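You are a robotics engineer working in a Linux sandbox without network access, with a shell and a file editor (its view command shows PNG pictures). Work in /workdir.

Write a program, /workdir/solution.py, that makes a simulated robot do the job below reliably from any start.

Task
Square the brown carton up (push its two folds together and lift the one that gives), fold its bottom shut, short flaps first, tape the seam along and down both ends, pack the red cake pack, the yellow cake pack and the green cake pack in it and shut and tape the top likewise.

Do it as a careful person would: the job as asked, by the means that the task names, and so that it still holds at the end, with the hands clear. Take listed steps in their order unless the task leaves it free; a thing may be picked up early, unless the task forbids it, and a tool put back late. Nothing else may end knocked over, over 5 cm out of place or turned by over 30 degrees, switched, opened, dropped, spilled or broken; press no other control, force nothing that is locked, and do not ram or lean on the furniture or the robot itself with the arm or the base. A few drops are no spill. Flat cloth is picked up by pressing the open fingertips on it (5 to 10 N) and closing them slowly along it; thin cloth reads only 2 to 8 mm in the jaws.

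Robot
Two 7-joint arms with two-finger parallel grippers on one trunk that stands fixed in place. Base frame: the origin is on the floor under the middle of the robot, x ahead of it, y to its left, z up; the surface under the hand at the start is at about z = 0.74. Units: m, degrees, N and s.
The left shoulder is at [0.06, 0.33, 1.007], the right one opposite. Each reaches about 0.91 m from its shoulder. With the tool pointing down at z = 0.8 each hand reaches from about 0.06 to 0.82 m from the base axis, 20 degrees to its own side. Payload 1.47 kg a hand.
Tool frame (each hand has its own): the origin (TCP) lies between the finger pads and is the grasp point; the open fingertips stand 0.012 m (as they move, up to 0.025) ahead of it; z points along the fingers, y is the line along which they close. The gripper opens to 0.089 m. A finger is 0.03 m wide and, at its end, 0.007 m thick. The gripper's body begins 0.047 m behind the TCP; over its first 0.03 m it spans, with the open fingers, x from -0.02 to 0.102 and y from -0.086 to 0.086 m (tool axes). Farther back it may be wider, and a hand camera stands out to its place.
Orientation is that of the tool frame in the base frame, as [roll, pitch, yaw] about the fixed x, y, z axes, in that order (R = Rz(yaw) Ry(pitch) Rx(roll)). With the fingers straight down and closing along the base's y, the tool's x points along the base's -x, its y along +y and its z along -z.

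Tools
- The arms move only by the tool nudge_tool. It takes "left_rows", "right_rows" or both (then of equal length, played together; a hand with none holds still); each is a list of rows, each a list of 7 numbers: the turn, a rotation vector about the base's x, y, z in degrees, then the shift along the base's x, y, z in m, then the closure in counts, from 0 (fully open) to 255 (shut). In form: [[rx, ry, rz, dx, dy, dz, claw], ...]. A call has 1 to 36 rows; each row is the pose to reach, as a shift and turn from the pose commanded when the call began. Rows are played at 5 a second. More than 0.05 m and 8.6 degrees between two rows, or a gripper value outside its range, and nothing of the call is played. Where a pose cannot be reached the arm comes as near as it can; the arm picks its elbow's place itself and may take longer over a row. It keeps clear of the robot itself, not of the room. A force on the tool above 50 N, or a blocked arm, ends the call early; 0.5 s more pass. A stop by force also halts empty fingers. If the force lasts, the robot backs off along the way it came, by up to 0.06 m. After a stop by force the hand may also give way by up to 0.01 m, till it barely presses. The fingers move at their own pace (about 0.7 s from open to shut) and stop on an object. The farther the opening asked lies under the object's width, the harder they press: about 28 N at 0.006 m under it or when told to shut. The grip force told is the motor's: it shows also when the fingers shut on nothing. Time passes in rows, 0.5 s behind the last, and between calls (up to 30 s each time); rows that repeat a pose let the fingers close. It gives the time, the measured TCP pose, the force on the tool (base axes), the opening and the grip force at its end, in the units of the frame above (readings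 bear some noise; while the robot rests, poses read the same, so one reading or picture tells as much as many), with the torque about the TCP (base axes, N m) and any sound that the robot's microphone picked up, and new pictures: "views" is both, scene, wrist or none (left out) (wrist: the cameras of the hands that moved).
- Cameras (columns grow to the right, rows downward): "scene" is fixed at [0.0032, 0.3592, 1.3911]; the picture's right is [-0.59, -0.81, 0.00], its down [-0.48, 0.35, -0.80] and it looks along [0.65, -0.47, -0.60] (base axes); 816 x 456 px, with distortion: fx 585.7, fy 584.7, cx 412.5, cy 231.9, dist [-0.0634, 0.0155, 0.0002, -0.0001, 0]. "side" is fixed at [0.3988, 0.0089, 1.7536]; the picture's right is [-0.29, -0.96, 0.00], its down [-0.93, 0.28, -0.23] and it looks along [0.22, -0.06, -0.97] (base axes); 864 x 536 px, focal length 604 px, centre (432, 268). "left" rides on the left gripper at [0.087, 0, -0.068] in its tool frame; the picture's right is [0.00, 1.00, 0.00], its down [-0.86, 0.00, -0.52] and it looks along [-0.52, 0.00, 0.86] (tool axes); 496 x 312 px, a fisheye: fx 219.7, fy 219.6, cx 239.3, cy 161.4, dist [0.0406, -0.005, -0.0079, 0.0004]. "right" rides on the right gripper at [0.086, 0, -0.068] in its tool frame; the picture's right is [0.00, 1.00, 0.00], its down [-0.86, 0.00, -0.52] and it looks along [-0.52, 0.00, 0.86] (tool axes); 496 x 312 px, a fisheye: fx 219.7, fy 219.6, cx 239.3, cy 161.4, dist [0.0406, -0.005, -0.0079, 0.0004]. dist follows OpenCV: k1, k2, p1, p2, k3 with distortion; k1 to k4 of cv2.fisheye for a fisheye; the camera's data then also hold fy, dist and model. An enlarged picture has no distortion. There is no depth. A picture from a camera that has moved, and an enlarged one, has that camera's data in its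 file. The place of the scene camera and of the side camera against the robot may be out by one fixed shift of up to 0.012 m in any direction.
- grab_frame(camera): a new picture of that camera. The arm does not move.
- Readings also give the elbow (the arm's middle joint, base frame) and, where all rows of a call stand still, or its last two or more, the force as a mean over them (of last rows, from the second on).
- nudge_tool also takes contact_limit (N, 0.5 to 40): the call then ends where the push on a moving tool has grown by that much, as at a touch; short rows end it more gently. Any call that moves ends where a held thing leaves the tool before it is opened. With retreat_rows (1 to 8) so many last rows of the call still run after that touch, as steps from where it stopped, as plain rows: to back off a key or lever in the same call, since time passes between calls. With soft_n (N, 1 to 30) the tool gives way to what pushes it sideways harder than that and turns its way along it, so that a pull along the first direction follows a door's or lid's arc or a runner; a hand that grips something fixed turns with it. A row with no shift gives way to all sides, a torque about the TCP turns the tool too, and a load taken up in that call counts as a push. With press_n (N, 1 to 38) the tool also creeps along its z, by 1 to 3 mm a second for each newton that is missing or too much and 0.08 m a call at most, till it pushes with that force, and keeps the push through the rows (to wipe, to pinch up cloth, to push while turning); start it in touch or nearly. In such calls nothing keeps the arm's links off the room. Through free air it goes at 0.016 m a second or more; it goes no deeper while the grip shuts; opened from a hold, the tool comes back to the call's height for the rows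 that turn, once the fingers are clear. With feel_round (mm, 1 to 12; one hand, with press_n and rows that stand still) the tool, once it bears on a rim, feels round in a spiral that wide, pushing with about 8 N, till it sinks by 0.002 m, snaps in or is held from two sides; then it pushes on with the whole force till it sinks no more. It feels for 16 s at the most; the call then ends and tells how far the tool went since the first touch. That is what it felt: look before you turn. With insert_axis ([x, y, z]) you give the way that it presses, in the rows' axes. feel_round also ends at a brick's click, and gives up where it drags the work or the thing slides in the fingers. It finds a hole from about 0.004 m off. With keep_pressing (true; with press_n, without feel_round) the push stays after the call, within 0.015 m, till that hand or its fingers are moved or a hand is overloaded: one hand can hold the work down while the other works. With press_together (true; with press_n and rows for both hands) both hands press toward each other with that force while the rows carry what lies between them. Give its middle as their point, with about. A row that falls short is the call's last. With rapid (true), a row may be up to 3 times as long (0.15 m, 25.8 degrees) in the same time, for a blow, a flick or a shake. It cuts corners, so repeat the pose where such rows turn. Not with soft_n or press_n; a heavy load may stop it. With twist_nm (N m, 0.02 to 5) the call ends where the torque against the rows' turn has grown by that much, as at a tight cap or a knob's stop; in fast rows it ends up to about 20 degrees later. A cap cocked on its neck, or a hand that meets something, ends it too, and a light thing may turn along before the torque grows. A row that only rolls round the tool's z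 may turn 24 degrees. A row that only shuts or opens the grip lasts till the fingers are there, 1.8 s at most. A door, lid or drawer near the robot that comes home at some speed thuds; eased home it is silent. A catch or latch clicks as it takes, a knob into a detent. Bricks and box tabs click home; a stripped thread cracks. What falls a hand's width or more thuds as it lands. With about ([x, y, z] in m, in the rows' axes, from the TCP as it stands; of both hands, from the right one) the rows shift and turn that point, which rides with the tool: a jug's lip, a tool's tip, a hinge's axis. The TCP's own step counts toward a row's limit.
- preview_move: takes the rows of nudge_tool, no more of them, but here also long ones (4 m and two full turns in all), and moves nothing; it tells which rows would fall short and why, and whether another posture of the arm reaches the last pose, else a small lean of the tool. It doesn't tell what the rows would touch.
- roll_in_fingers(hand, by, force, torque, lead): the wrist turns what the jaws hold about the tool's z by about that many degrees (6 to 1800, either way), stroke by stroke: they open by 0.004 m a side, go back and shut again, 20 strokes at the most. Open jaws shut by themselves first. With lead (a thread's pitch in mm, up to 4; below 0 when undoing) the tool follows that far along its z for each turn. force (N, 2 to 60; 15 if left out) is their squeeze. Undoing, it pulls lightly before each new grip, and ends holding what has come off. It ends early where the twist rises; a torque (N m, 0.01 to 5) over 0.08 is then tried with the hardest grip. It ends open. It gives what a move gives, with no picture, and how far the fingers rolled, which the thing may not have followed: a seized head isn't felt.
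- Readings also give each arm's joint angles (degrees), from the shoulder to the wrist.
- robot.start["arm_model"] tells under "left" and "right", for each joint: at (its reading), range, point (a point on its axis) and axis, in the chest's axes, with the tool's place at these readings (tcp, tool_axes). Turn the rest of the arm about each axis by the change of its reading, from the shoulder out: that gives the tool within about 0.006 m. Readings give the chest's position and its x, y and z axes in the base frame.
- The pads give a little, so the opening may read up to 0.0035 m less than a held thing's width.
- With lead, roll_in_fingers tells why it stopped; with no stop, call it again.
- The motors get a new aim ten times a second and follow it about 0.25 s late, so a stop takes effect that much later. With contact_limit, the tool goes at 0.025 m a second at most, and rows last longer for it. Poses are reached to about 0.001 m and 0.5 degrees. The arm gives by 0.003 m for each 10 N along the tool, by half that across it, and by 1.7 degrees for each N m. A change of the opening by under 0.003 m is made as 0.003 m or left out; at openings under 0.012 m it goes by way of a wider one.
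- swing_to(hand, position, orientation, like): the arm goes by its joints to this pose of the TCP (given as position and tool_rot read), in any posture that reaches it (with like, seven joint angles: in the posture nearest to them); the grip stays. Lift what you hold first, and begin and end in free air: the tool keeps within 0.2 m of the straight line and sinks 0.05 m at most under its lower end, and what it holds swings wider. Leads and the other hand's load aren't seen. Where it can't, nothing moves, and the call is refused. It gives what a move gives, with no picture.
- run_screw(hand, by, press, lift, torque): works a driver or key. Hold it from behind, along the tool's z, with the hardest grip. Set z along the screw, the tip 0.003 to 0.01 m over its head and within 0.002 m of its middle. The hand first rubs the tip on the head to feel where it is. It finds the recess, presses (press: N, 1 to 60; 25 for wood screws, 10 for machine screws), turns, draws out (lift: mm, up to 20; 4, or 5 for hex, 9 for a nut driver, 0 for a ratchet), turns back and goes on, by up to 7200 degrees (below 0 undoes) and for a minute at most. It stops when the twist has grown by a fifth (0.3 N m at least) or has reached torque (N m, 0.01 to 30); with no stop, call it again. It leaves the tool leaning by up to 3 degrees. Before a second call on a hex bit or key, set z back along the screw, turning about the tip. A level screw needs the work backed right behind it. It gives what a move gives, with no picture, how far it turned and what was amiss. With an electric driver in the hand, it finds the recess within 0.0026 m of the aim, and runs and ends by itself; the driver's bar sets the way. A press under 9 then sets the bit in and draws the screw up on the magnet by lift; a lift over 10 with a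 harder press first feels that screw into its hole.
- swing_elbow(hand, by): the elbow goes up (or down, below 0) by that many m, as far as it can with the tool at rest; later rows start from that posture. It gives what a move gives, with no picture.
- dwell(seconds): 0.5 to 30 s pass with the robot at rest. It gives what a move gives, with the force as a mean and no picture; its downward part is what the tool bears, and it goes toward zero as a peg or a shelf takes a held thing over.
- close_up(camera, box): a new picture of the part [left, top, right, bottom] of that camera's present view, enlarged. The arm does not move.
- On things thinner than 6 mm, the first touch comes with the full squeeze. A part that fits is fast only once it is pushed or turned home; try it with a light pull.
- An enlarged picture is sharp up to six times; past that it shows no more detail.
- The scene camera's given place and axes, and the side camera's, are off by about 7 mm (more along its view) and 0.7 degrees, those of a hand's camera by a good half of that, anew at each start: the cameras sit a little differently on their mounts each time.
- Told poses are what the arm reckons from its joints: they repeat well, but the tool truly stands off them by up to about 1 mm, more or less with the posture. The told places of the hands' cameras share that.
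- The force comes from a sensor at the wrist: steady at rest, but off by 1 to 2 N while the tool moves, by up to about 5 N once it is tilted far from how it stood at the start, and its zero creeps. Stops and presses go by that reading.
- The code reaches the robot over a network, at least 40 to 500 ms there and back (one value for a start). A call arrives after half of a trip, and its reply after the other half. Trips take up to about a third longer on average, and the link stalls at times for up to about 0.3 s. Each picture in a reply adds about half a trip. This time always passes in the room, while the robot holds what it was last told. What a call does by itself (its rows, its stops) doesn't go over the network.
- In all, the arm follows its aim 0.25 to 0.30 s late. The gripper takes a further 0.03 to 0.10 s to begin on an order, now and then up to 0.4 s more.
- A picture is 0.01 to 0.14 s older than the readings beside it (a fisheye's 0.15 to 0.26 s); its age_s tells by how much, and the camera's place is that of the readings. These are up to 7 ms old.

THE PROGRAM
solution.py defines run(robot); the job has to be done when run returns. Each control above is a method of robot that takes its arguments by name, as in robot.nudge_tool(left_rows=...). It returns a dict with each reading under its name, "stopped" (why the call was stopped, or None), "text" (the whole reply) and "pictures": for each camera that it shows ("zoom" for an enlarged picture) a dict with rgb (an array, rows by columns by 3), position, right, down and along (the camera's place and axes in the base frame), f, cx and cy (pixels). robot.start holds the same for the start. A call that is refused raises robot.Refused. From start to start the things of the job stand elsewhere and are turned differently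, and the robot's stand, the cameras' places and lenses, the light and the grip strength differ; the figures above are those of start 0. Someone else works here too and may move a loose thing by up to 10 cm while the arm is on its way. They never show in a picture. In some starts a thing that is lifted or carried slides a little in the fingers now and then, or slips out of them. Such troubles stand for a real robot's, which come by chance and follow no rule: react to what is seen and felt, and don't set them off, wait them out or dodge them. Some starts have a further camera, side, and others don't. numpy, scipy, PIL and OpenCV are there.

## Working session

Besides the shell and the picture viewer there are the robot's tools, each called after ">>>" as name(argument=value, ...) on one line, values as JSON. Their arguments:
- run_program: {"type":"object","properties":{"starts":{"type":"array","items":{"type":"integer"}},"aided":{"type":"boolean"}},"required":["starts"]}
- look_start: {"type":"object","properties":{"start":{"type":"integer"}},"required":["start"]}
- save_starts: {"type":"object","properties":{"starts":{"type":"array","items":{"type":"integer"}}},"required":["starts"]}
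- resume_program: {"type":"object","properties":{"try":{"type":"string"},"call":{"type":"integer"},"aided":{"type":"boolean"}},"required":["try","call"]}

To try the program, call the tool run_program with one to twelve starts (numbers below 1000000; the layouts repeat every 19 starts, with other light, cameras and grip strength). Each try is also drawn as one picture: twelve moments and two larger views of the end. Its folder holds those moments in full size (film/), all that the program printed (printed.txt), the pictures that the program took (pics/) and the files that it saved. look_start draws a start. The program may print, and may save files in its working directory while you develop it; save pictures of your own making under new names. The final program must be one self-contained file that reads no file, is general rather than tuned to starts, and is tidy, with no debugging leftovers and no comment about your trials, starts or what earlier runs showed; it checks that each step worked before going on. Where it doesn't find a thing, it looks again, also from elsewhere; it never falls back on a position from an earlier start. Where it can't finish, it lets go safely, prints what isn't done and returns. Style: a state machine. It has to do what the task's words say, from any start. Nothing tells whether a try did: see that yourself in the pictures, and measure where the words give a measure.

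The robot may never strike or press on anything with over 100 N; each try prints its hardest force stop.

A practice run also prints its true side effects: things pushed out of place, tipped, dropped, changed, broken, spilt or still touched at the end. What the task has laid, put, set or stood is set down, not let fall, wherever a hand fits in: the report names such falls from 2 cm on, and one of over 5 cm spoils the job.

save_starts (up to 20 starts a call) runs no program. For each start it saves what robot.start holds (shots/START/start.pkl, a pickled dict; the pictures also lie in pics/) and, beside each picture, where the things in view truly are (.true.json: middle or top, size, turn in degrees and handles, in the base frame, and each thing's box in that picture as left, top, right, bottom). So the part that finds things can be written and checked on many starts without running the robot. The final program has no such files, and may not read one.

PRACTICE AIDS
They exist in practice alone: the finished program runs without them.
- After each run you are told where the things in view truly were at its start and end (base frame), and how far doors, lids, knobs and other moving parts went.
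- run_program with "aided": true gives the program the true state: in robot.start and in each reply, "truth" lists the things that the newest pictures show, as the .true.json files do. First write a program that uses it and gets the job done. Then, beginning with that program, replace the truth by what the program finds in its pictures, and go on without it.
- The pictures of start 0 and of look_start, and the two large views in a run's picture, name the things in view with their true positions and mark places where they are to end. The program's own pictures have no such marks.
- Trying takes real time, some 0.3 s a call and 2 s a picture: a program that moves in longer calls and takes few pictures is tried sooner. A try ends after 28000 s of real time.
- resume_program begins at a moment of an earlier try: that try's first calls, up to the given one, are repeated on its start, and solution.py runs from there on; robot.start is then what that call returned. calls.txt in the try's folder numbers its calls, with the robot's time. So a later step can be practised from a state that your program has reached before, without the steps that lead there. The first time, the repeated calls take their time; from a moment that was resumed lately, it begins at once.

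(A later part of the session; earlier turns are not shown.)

```bash
cd /workdir && ls -la . dev && cat mk.sh last.sh
```

```text
.:
total 88
drwxr-xr-x  9 agent agent  4096 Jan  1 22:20 .
drwxr-xr-x 22 root  root   4096 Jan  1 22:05 ..
drwxr-xr-x  2 agent agent  4096 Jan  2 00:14 __pycache__
-rw-r--r--  1 agent agent  2850 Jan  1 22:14 cam.py
drwxr-xr-x  2 agent agent  4096 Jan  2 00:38 dev
-rwxr-xr-x  1 agent agent    60 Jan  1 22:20 last.sh
-rwxr-xr-x  1 agent agent   120 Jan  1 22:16 mk.sh
-rw-r--r--  1 agent agent   718 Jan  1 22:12 mont.py
drwxr-xr-x  2 agent agent  4096 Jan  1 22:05 pics
drwxr-xr-x 33 agent agent  4096 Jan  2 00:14 runs
drwxr-xr-x 21 agent agent  4096 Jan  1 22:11 shots
-rw-r--r--  1 agent agent 28298 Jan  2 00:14 solution.py
drwxr-xr-x  3 agent agent  4096 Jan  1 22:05 start0
drwxr-xr-x  2 agent agent  4096 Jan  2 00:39 v

dev:
total 272
drwxr-xr-x 2 agent agent  4096 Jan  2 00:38 .
drwxr-xr-x 9 agent agent  4096 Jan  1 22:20 ..
-rw-r--r-- 1 agent agent  7045 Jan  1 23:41 base0.py
-rw-r--r-- 1 agent agent  3214 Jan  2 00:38 dry.py
-rw-r--r-- 1 agent agent   897 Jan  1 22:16 e1.py
-rw-r--r-- 1 agent agent   883 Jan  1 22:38 e10.py
-rw-r--r-- 1 agent agent  1518 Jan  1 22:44 e11.py
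-rw-r--r-- 1 agent agent  1551 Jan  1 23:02 e12.py
-rw-r--r-- 1 agent agent   371 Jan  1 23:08 e13.py
-rw-r--r-- 1 agent agent  1727 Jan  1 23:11 e14.py
-rw-r--r-- 1 agent agent   128 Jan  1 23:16 e15.py
-rw-r--r-- 1 agent agent   837 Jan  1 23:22 e16.py
-rw-r--r-- 1 agent agent  1349 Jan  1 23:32 e17.py
-rw-r--r-- 1 agent agent   873 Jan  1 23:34 e18.py
-rw-r--r-- 1 agent agent  1326 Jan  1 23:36 e19.py
-rw-r--r-- 1 agent agent  1360 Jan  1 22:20 e2.py
-rw-r--r-- 1 agent agent   841 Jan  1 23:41 e20.py
-rw-r--r-- 1 agent agent   530 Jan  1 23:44 e21.py
-rw-r--r-- 1 agent agent   445 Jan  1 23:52 e22.py
-rw-r--r-- 1 agent agent   929 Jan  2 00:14 e23.py
-rw-r--r-- 1 agent agent   571 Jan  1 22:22 e3.py
-rw-r--r-- 1 agent agent  1372 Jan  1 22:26 e4.py
-rw-r--r-- 1 agent agent   652 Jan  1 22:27 e5.py
-rw-r--r-- 1 agent agent   879 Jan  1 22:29 e6.py
-rw-r--r-- 1 agent agent  1366 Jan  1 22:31 e7.py
-rw-r--r-- 1 agent agent  1442 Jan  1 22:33 e8.py
-rw-r--r-- 1 agent agent  1158 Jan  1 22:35 e9.py
-rw-r--r-- 1 agent agent  4668 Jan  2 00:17 f_arm.py
-rw-r--r-- 1 agent agent 21317 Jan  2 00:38 f_eyes.py
-rw-r--r-- 1 agent agent 12106 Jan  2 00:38 f_hands.py
-rw-r--r-- 1 agent agent  4289 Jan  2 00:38 f_head.py
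-rw-r--r-- 1 agent agent 38269 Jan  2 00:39 f_job.py
-rw-r--r-- 1 agent agent  3721 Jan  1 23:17 fold.py
-rw-r--r-- 1 agent agent  3282 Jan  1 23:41 gun.py
-rw-r--r-- 1 agent agent  3990 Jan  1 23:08 kin.py
-rw-r--r-- 1 agent agent  1571 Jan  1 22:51 lay.py
-rw-r--r-- 1 agent agent   994 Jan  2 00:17 p0.py
-rw-r--r-- 1 agent agent  1315 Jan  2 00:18 p1.py
-rw-r--r-- 1 agent agent   626 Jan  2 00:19 p2.py
-rw-r--r-- 1 agent agent  9331 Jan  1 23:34 room.py
-rw-r--r-- 1 agent agent  1542 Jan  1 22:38 sq.py
-rw-r--r-- 1 agent agent   616 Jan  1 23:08 t0.py
-rw-r--r-- 1 agent agent   763 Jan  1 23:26 t1.py
-rw-r--r-- 1 agent agent  1043 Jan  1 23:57 t2.py
-rw-r--r-- 1 agent agent  1622 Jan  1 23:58 t3.py
-rw-r--r-- 1 agent agent   589 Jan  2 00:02 t4.py
-rw-r--r-- 1 agent agent  2027 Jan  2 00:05 t5.py
#!/bin/bash
cd /workdir; cat $(for f in "$@"; do echo dev/$f.py; done) > solution.py; python3 -m py_compile solution.py
#!/bin/bash
ls -d /workdir/runs/* | tail -${1:-1} | head -1
```

```bash
cd /workdir && wc -l dev/f_*.py && cat dev/f_head.py dev/f_arm.py dev/f_hands.py
```

```text
   80 dev/f_arm.py
  408 dev/f_eyes.py
  218 dev/f_hands.py
  133 dev/f_head.py
  669 dev/f_job.py
 1508 total
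"""Square up a flat carton, fold and tape its bottom, pack three cake packs in it, fold and tape its top.

The job is a state machine (class Job). Below it lie the two arms with a clearance model and a planner
(Arm, Hands), and the eyes, which fit models made of boxes to the hand cameras' pictures (View, Thing).
Lengths are in metres, angles in degrees, forces in newtons, all in the base frame unless said otherwise.
"""
import collections
import itertools
import re

import cv2
import numpy as np
from scipy.spatial.transform import Rotation

X, Y, Z = EYE = np.eye(3)
HANDS = ('left', 'right')
TABLE = 0.74

# The carton: length and width between its folds, the board, the flaps, and how far their hinges lie from its middle.
LENGTH, WIDTH, BOARD, FLAP = 0.210, 0.160, 0.003, 0.081
LONG_HINGE, SHORT_HINGE = 0.0457, 0.0417
PACK = np.array([0.135, 0.056, 0.038])
PACKS = ('red', 'yellow', 'green')
LEFT, RIGHT, NEAR, FAR = range(4)

Pose = collections.namedtuple('Pose', 'p R claw')
Way = collections.namedtuple('Way', 'poses postures option')


class Trouble(Exception):
    """A step did not come out as it should."""


def require(condition, otherwise):
    if not condition:
        raise Trouble(otherwise)


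# ---------------------------------------------------------------------------------------------- geometry

def sin(angle):
    return np.sin(np.radians(angle))


def cos(angle):
    return np.cos(np.radians(angle))


def unit(v):
    v = np.asarray(v, float)
    return v / np.linalg.norm(v, axis=-1, keepdims=True)


def turn(axis, angle):
    K = np.cross(EYE, unit(axis))
    return EYE + sin(angle) * K + (1 - cos(angle)) * K @ K


def heading(angle):
    return np.array([cos(angle), sin(angle), 0.0])


def bearing(v):
    return np.degrees(np.arctan2(v[1], v[0]))


def wrap(angle, period=360):
    return (angle + period / 2) % period - period / 2


def frame(z, x_hint):
    """Axes with this z, and x as near to x_hint as can be."""
    z = unit(z)
    x = unit(x_hint - z * (z @ x_hint))
    return np.column_stack([x, np.cross(z, x), z])


def lean(toward, angle, also_toward=X, also_angle=0):
    """The tool's z when it points down and the wrist leans over in one or two level directions."""
    return unit(-Z - toward * sin(angle) / cos(angle) - also_toward * sin(also_angle) / cos(also_angle))


def box(centre, axes, size):
    """A box as a 3 x 5 array: its axes, its centre and its half sizes."""
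    return np.column_stack([axes, centre, np.asarray(size, float) / 2])


def placed(boxes, axes, origin):
    boxes = np.array(boxes, float)
    boxes[:, :, :4] = axes @ boxes[:, :, :4]
    boxes[:, :, 3] += origin
    return boxes


def disc(centre, radius, height):
    return [box(centre, turn(Z, a), [2.01 * radius * cos(11.25), 2.01 * radius * sin(11.25), height])
            for a in np.arange(0, 180, 22.5)]


def corners(boxes):
    signs = np.array(list(itertools.product((-1, 1), repeat=3)))
    return np.concatenate([b[:, 3] + (signs * b[:, 4]) @ b[:, :3].T for b in boxes])


def distance(points, boxes):
    """From each point to the nearest box; below 0 inside."""
    least = np.ones(points.shape[:-1])
    for b in boxes:
        out = np.abs((points - b[:, 3]) @ b[:, :3]) - b[:, 4]
        deepest = np.maximum(np.maximum(out[..., 0], out[..., 1]), out[..., 2])
        out = np.maximum(out, 0)
        least = np.minimum(least, np.sqrt(np.einsum('...i,...i', out, out)) + np.minimum(deepest, 0))
    return least


def inside(points, outline):
    """How far within a convex outline on the table the points lie."""
    normals = unit((np.roll(outline, -1, 0) - outline) @ [[0, 1], [-1, 0]])
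    normals *= np.sign((outline.mean(0) - outline[0]) @ normals[0])
    return (points[..., :2] @ normals.T - (outline * normals).sum(1)).min(-1)


def first_hit(origin, rays, boxes):
    """How far each ray goes before it meets a box."""
    least = np.full(len(rays), np.inf)
    for b in boxes:
        start, pace = (origin - b[:, 3]) @ b[:, :3], rays @ b[:, :3] + 1e-12
        one, other = (-b[:, 4] - start) / pace, (b[:, 4] - start) / pace
        enter, leave = np.minimum(one, other).max(1), np.maximum(one, other).min(1)
        least = np.where((enter <= leave) & (enter > 0), np.minimum(least, enter), least)
    return least




# ---------------------------------------------------------------------------------------------- arms

def opening(claw):
    return max(0.0888 - 0.000346 * claw, 0.0)


def fingertip(claw):
    """How far the fingertips stand ahead of the TCP."""
    return np.interp(claw, [0, 95, 140], [0.012, 0.022, 0.0245])


def hand_balls(claw):
    """Balls (x, y, z, radius) that stand for a hand, in its tool frame; the first FINGERS of them are the fingers."""
    half, tip = opening(claw) / 2, fingertip(claw)
    wide, back = (np.interp(half, [0, 0.028, 0.044], values) for values in ([0.036, 0.061, 0.07], [0.052, 0.057, 0.068]))
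    paired = [(-0.007, half + 0.003, tip - 0.008, 0.008), (0.007, half + 0.003, tip - 0.008, 0.008),
              (0, half + 0.002, tip - 0.035, 0.015), (0, wide, -back, 0.018), (0, (half + wide) / 2, -0.035, 0.015),
              (0, 0.031, -0.068, 0.022), (0, 0.024, -0.098, 0.029), (0, 0.018, -0.13, 0.035)]
    single = [(0, 0, -0.068, 0.022), (0, 0, -0.17, 0.043), (0, 0, -0.21, 0.043), (0, 0, -0.25, 0.043),
              (-0.034, 0, -0.1, 0.025), (0.087, 0, -0.068, 0.023), (0.058, 0, -0.105, 0.018)]
    return np.array([(x, s * y, z, r) for x, y, z, r in paired for s in (-1, 1)] + single)


FINGERS = 6


class Arm:
    """The kinematics of one arm, for many postures at once."""

    def __init__(self, start, hand):
        model, chest, origin = start['arm_model'][hand], np.array(start['chest axes']).T, np.array(start['chest position'])
        self.at, (self.low, self.high) = np.array(model['at']), np.array(model['range'], float).T
        self.points, self.axes = np.array(model['point']) @ chest.T + origin, unit(np.array(model['axis']) @ chest.T)
        self.tcp = chest @ model['tcp'] + origin
        self.tool = Rotation.from_matrix(chest @ np.array(model['tool_axes']).T).as_matrix()
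        self.crosses = np.array([np.cross(EYE, a) for a in self.axes])
        self.shoulder = self.points[1]
        q = np.random.default_rng(0).uniform(self.low, self.high, (8000, 7))
        joints = self.forward(q)[2]
        self.seeds = q[(joints[:, 3, 2] > 1.1) & (joints[:, 3, 0] > 0) & (joints[:, 5, 0] > 0.15) & (q[:, 3] > 60)]

    def forward(self, q):
        """The TCP, the tool's axes, and the joints' places and axes."""
        q = np.radians(np.atleast_2d(q) - self.at)[:, :, None, None]
        R, shift, joints, axes = np.tile(EYE, (len(q), 1, 1)), 0, [], []
        for i, K in enumerate(self.crosses):
            joints.append(R @ self.points[i] + shift)
            axes.append(R @ self.axes[i])
            R = R @ (EYE + np.sin(q[:, i]) * K + (1 - np.cos(q[:, i])) * (K @ K))
            shift = joints[-1] - R @ self.points[i]
        return R @ self.tcp + shift, R @ self.tool, np.stack(joints, 1), np.stack(axes, 1)

    def solve(self, p, R, q, steps=30):
        """Postures near to q for these poses, and by how much they miss them."""
        q, low, high = np.array(np.atleast_2d(q), float), self.low + 3, self.high - 3
        for left in range(steps, -1, -1):
            tcp, tool, joints, axes = self.forward(q)
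            miss = np.hstack([p - tcp, 0.25 * Rotation.from_matrix(R @ tool.transpose(0, 2, 1)).as_rotvec()])
            error = np.linalg.norm(miss, axis=1)
            if left == 0 or error.max() < 2e-4:
                return q, error
            moves = np.concatenate([np.cross(axes, tcp[:, None] - joints), 0.25 * axes], 2)
            for _ in range(2):
                damped = moves.transpose(0, 2, 1) @ moves + (1e-5 + 0.05 * error ** 2)[:, None, None] * np.eye(6)
                step = (moves @ np.linalg.solve(damped, miss[..., None]))[..., 0]
                moves = moves * ~(((q <= low) & (step < 0)) | ((q >= high) & (step > 0)))[..., None]
            q = np.clip(q + np.degrees(step / np.maximum(2 * np.abs(step).max(1, keepdims=True), 1)), low, high)

    def balls(self, q, claw, load=()):
        """Balls for the hand, for what it holds, and for the arm (the wrist last but two, the elbow last)."""
        tcp, tool, joints, _ = self.forward(q)
        own = np.array([*hand_balls(claw), *load])
        elbow, wrist = joints[:, 3], joints[:, 5]
        links = [((wrist + tcp - 0.247 * tool[:, :, 2]) / 2, 0.05), (0.75 * wrist + 0.25 * elbow, 0.052),
                 ((wrist + elbow) / 2, 0.055), (0.25 * wrist + 0.75 * elbow, 0.065), (wrist, 0.062),
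                 ((elbow + self.shoulder) / 2, 0.075), (elbow, 0.075)]
        centres = np.concatenate([tcp[:, None] + own[:, :3] @ tool.transpose(0, 2, 1), np.stack([c for c, _ in links], 1)], 1)
        return np.dstack([centres, np.tile([*own[:, 3], *(r for _, r in links)], (len(tcp), 1))])


def shifted(pose, shift):
    return pose._replace(p=pose.p + shift)


def tips_on(point, normal, R, claw):
    """The pose that sets the fingertips, centred over the point, against a plane through it."""
    reach = 0.015 * abs(normal @ R[:, 0]) + (opening(claw) / 2 + 0.007) * abs(normal @ R[:, 1])
    return Pose(point + normal * reach - R[:, 2] * fingertip(claw), R, claw)


def edge_at(point, R, side, claw):
    """The pose that has the fingertips' edge at the point: the edge on the camera's side (1) or on the other (-1)."""
    return Pose(point - R @ [side * 0.015, 0, fingertip(claw)], R, claw)


def ball_gap(balls, others):
    if len(others) == 0:
        return np.ones(balls.shape[:-1])
    apart = np.linalg.norm(balls[..., None, :3] - others[:, :3], axis=-1) - others[:, 3]
    return apart.min(-1) - balls[..., 3]


class Hands:
    """Both arms: what they were last told, what they report, and how they get about."""

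    def __init__(self, robot):
        self.robot, self.reading, self.heard = robot, robot.start, ''
        self.arms = {h: Arm(robot.start, h) for h in HANDS}
        self.aim = {h: self.pose(h, round((opening(0) - self.width(h)) / 0.000346)) for h in HANDS}
        self.load = {h: () for h in HANDS}

    def call(self, name, **arguments):
        reply = getattr(self.robot, name)(**arguments)
        if 'left_position' in reply:
            self.reading = reply
        self.heard += str(reply.get('heard') or '')
        return reply

    def pose(self, hand, claw=None):
        return Pose(np.array(self.reading[hand + '_position']),
                    Rotation.from_euler('xyz', self.reading[hand + '_tool_rot'], degrees=True).as_matrix(),
                    self.aim[hand].claw if claw is None else np.clip(claw, 0, 255))

    def joints(self, hand):
        return np.array(self.reading[hand + '_joint angles'])

    def force(self, hand):
        return np.array(self.reading[hand + '_force'])

    def width(self, hand):
        return self.reading[hand + '_width']

    def balls(self, hand):
        return self.arms[hand].balls(self.joints(hand), self.aim[hand].claw, self.load[hand])[0]

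    def wait(self, seconds):
        self.call('dwell', seconds=seconds)

    def move(self, speed, touch=None, **ways):
        """Lead the hands through their lists of poses, together. With touch, tell whether a push that hard ended it."""
        rows = {h: [self.aim[h]] for h in ways}
        for k in range(max(map(len, ways.values()))):
            legs = {h: (rows[h][-1], way[min(k, len(way) - 1)]) for h, way in ways.items()}
            turns = {h: Rotation.from_matrix(b.R @ a.R.T) for h, (a, b) in legs.items()}
            count = int(np.ceil(max(max(1, 5 * np.linalg.norm(b.p - a.p) / speed, np.degrees(turns[h].magnitude()) / 7)
                                    for h, (a, b) in legs.items()) - 1e-6))
            for h, (a, b) in legs.items():
                rows[h] += [Pose(a.p + f * (b.p - a.p), Rotation.from_rotvec(f * turns[h].as_rotvec()).as_matrix() @ a.R,
                                 round(a.claw + f * (b.claw - a.claw))) for f in np.arange(1, count + 1) / count]
        rows = {h: way[1:] for h, way in rows.items()}
        while all(rows.values()):
            played = min(36, *map(len, rows.values()))
            reply = self.call('nudge_tool', **({'contact_limit': touch} if touch else {}), **{
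                h + '_rows': [[*Rotation.from_matrix(R @ self.aim[h].R.T).as_rotvec(degrees=True).tolist(),
                               *(p - self.aim[h].p).tolist(), int(claw)] for p, R, claw in way[:played]]
                for h, way in rows.items()})
            stop, short = reply['stopped'], any('short' in key for key in reply)
            if stop:
                played = int((re.findall(r'row (\d+)', stop) or [played])[0])
            self.aim.update({h: way[max(played, 1) - 1] for h, way in rows.items()})
            if stop or short:
                missed = max(np.linalg.norm(self.pose(h).p - self.aim[h].p) for h in rows)
                self.aim = {h: self.pose(h) if h in rows or 'force' in str(stop) else self.aim[h] for h in HANDS}
                if stop and touch and 'as was asked' in stop:
                    return True
                if (stop and ('left the tool' not in stop or any(len(self.load[h]) for h in rows))) or missed > 0.04:
                    raise Trouble(stop or 'a hand could not reach its place')
                return self.move(speed, touch, **{h: way[played - 1:] for h, way in rows.items()}) if stop else False
            rows = {h: way[played:] for h, way in rows.items()}
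        return False

    def shift(self, hand, shift, speed=0.1, touch=None):
        return self.move(speed, touch, **{hand: [shifted(self.aim[hand], shift)]})

    def grip(self, hand, claw):
        self.move(0.1, **{hand: [self.aim[hand]._replace(claw=claw)] * 2})

    def push(self, hand, direction, zero):
        """How hard the hand pushes that way, beyond the force read when it was free."""
        return (zero - self.force(hand)) @ direction

    def press(self, hand, direction, force, zero, most=0.016):
        """Step forth or back along the direction till the hand pushes that hard, and tell how far it went."""
        gone = 0
        for _ in range(10):
            missing = force - self.push(hand, direction, zero)
            if abs(missing) < 0.25 * force:
                return gone
            step = np.clip(missing * 0.0006, -0.003, 0.003)
            gone += step
            require(abs(gone) <= most, f'the {hand} hand did not meet what it was to press on')
            self.shift(hand, step * direction, 0.03)
        return gone

    def plan(self, hand, options, make, avoid, near=None, beside=None, seeds=24):
        """Of the lists of poses that make gives for the options, the one that the arm can follow best.

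        It keeps off the boxes in avoid. For each pose, near holds boxes that only the fingers may touch, and beside
        the other arm's balls. The arm begins in its present posture if seeds is 0."""
        arm, options = self.arms[hand], list(options)
        ways = [make(*option) for option in options]
        starts = np.array([self.joints(hand), *arm.seeds[:seeds]])
        owner, q = np.repeat(np.arange(len(ways)), len(starts)), np.tile(starts, (len(ways), 1))
        postures, margins = np.zeros((len(q), 0, 7)), np.full((len(q), 4), 1.5)
        for k, poses in enumerate(zip(*ways)):
            q, error = arm.solve(np.array([x.p for x in poses])[owner], np.array([x.R for x in poses])[owner], q, 8 if k else 25)
            balls = arm.balls(q, poses[0].claw, self.load[hand])
            gap = distance(balls[..., :3], avoid) - balls[..., 3]
            gap[:, :FINGERS] += 0.02
            if near:
                rest = balls[:, FINGERS:]
                gap[:, FINGERS:] = np.minimum(gap[:, FINGERS:], distance(rest[..., :3], near[k]) - rest[..., 3] + 0.012)
            if beside:
                gap = np.minimum(gap, ball_gap(balls, beside[k]))
            wrist, elbow = balls[:, -3, :3], balls[:, -1, :3]
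            margins = np.minimum(margins, np.column_stack([
                gap.min(1) / 0.03, (np.min([*(q - arm.low).T, *(arm.high - q).T, np.abs(q[:, 5]) + 5], axis=0) - 3) / 20,
                np.min([0.649 - np.linalg.norm(wrist - arm.shoulder, axis=1), elbow[:, 0] + 0.04, elbow[:, 2] - 1.04], axis=0) / 0.04,
                1.5 - error / 0.001]))
            postures = np.concatenate([postures, q[:, None]], 1)
            keep = margins.min(1) > -0.2
            if not keep.any():
                raise Trouble(f'the {hand} arm has no clear way for the next move')
            owner, q, postures, margins = owner[keep], q[keep], postures[keep], margins[keep]
        scores = (np.minimum(margins, 1).min(1) + 0.1 * margins.sum(1) + 0.2 * arm.forward(postures[:, 0])[2][:, 3, 2]
                  - 0.001 * np.abs(postures[:, 0] - starts[0]).max(1))
        best = scores.argmax()
        self.margins = margins[best]
        return Way(ways[owner[best]], postures[best], options[owner[best]])

    def swept(self, hand, way):
        """The arm's balls at each pose of a way."""
        return [self.arms[hand].balls(q, pose.claw, self.load[hand])[0] for pose, q in zip(way.poses, way.postures)]

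    def swing(self, hand, q, depth=0):
        """Go to a posture by the joints, in halves where the robot won't do it at once."""
        (p,), (R,), _, _ = self.arms[hand].forward(q)
        try:
            reply = self.call('swing_to', hand=hand, position=p.tolist(), like=q.tolist(),
                              orientation=Rotation.from_matrix(R).as_euler('xyz', degrees=True).tolist())
        except self.robot.Refused as refusal:
            if depth == 3:
                raise Trouble(f'the {hand} arm cannot swing there') from refusal
            for goal in ((self.joints(hand) + q) / 2, q):
                self.swing(hand, goal, depth + 1)
            return
        self.aim[hand] = Pose(p, R, self.aim[hand].claw)
        if reply['stopped']:
            self.aim[hand] = self.pose(hand)
            raise Trouble(reply['stopped'])

    def travel(self, hand, way, avoid):
        """Go through free air to the beginning of a way: straight by the joints, or lifted, or by a posture between."""
        arm, claw = self.arms[hand], way.poses[0].claw
        rival = self.balls(HANDS[hand == 'left'])
        inward = unit([-0.3, 0.5 * np.sign(arm.shoulder[1]), 0])
        lifts = np.array([0 * Z, 0.06 * Z, 0.06 * (Z + inward), 0.13 * (Z + inward), 0.22 * (Z + inward)])

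        def lifted(q):
            p, R, _, _ = arm.forward(q)
            found, error = arm.solve(p + lifts, R, np.tile(q, (len(lifts), 1)))
            return found[error < 0.001]

        def cost(a, b):
            """For each pair of postures: the length of the swing, and a heavy charge for coming near to things."""
            a, b = np.broadcast_arrays(a, b)
            q = np.linspace(a, b, 16).reshape(-1, 7)
            balls = arm.balls(q, min(claw, self.aim[hand].claw), self.load[hand])
            gap = np.minimum(distance(balls[..., :3], avoid) - balls[..., 3], ball_gap(balls, rival))
            gap = np.minimum(gap, np.minimum(balls[..., 0] + 0.02, 1.6 - balls[..., 2])).min(1).reshape(16, -1)
            wanted = np.minimum(np.linspace(gap[0], gap[-1], 16) - 0.005, 0.04)
            charge = 200 * np.maximum(wanted - gap, 0).max(0) + 50 * np.maximum(0.03 - gap[-1], 0)
            if len(self.load[hand]):
                charge += 2 * np.maximum(arm.forward(q)[1][:, 2, 2] - 0.5, 0).reshape(16, -1).max(0)
            length = np.abs(a - b).max(-1)
            return charge.reshape(length.shape) + length / 300 + 0.15 * (length > 0.5)

        first, last = self.joints(hand), way.postures[0]
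        if np.abs(first - last).max() > 1:
            outs, ins = lifted(first), lifted(last)
            leave, arrive = cost(first, outs) - cost(first, outs[:1]), cost(last, ins) - cost(last, ins[:1])
            totals = leave[:, None] + cost(outs[:, None], ins) + arrive
            i, j = np.unravel_index(totals.argmin(), totals.shape)
            route = [outs[i], ins[j]]
            if totals.min() > np.abs(first - last).max() / 300 + 0.9:
                middles = np.clip((first + last) / 2 + np.random.default_rng(0).normal(0, 30, (60, 7)), arm.low + 5, arm.high - 5)
                middles = middles[arm.forward(middles)[2][:, 3, 2] > 1.1]
                ahead, behind = leave + cost(outs, middles[:, None]), arrive + cost(ins, middles[:, None])
                k = (ahead.min(1) + behind.min(1)).argmin()
                if ahead[k].min() + behind[k].min() < totals.min():
                    route = [outs[ahead[k].argmin()], middles[k], ins[behind[k].argmin()]]
            for q in [*route, last]:
                if np.abs(q - self.joints(hand)).max() > 1:
                    self.swing(hand, q)
        if claw != self.aim[hand].claw or np.linalg.norm(way.poses[0].p - self.aim[hand].p) > 0.001:
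            self.move(0.1, **{hand: way.poses[:1] * 2})
```

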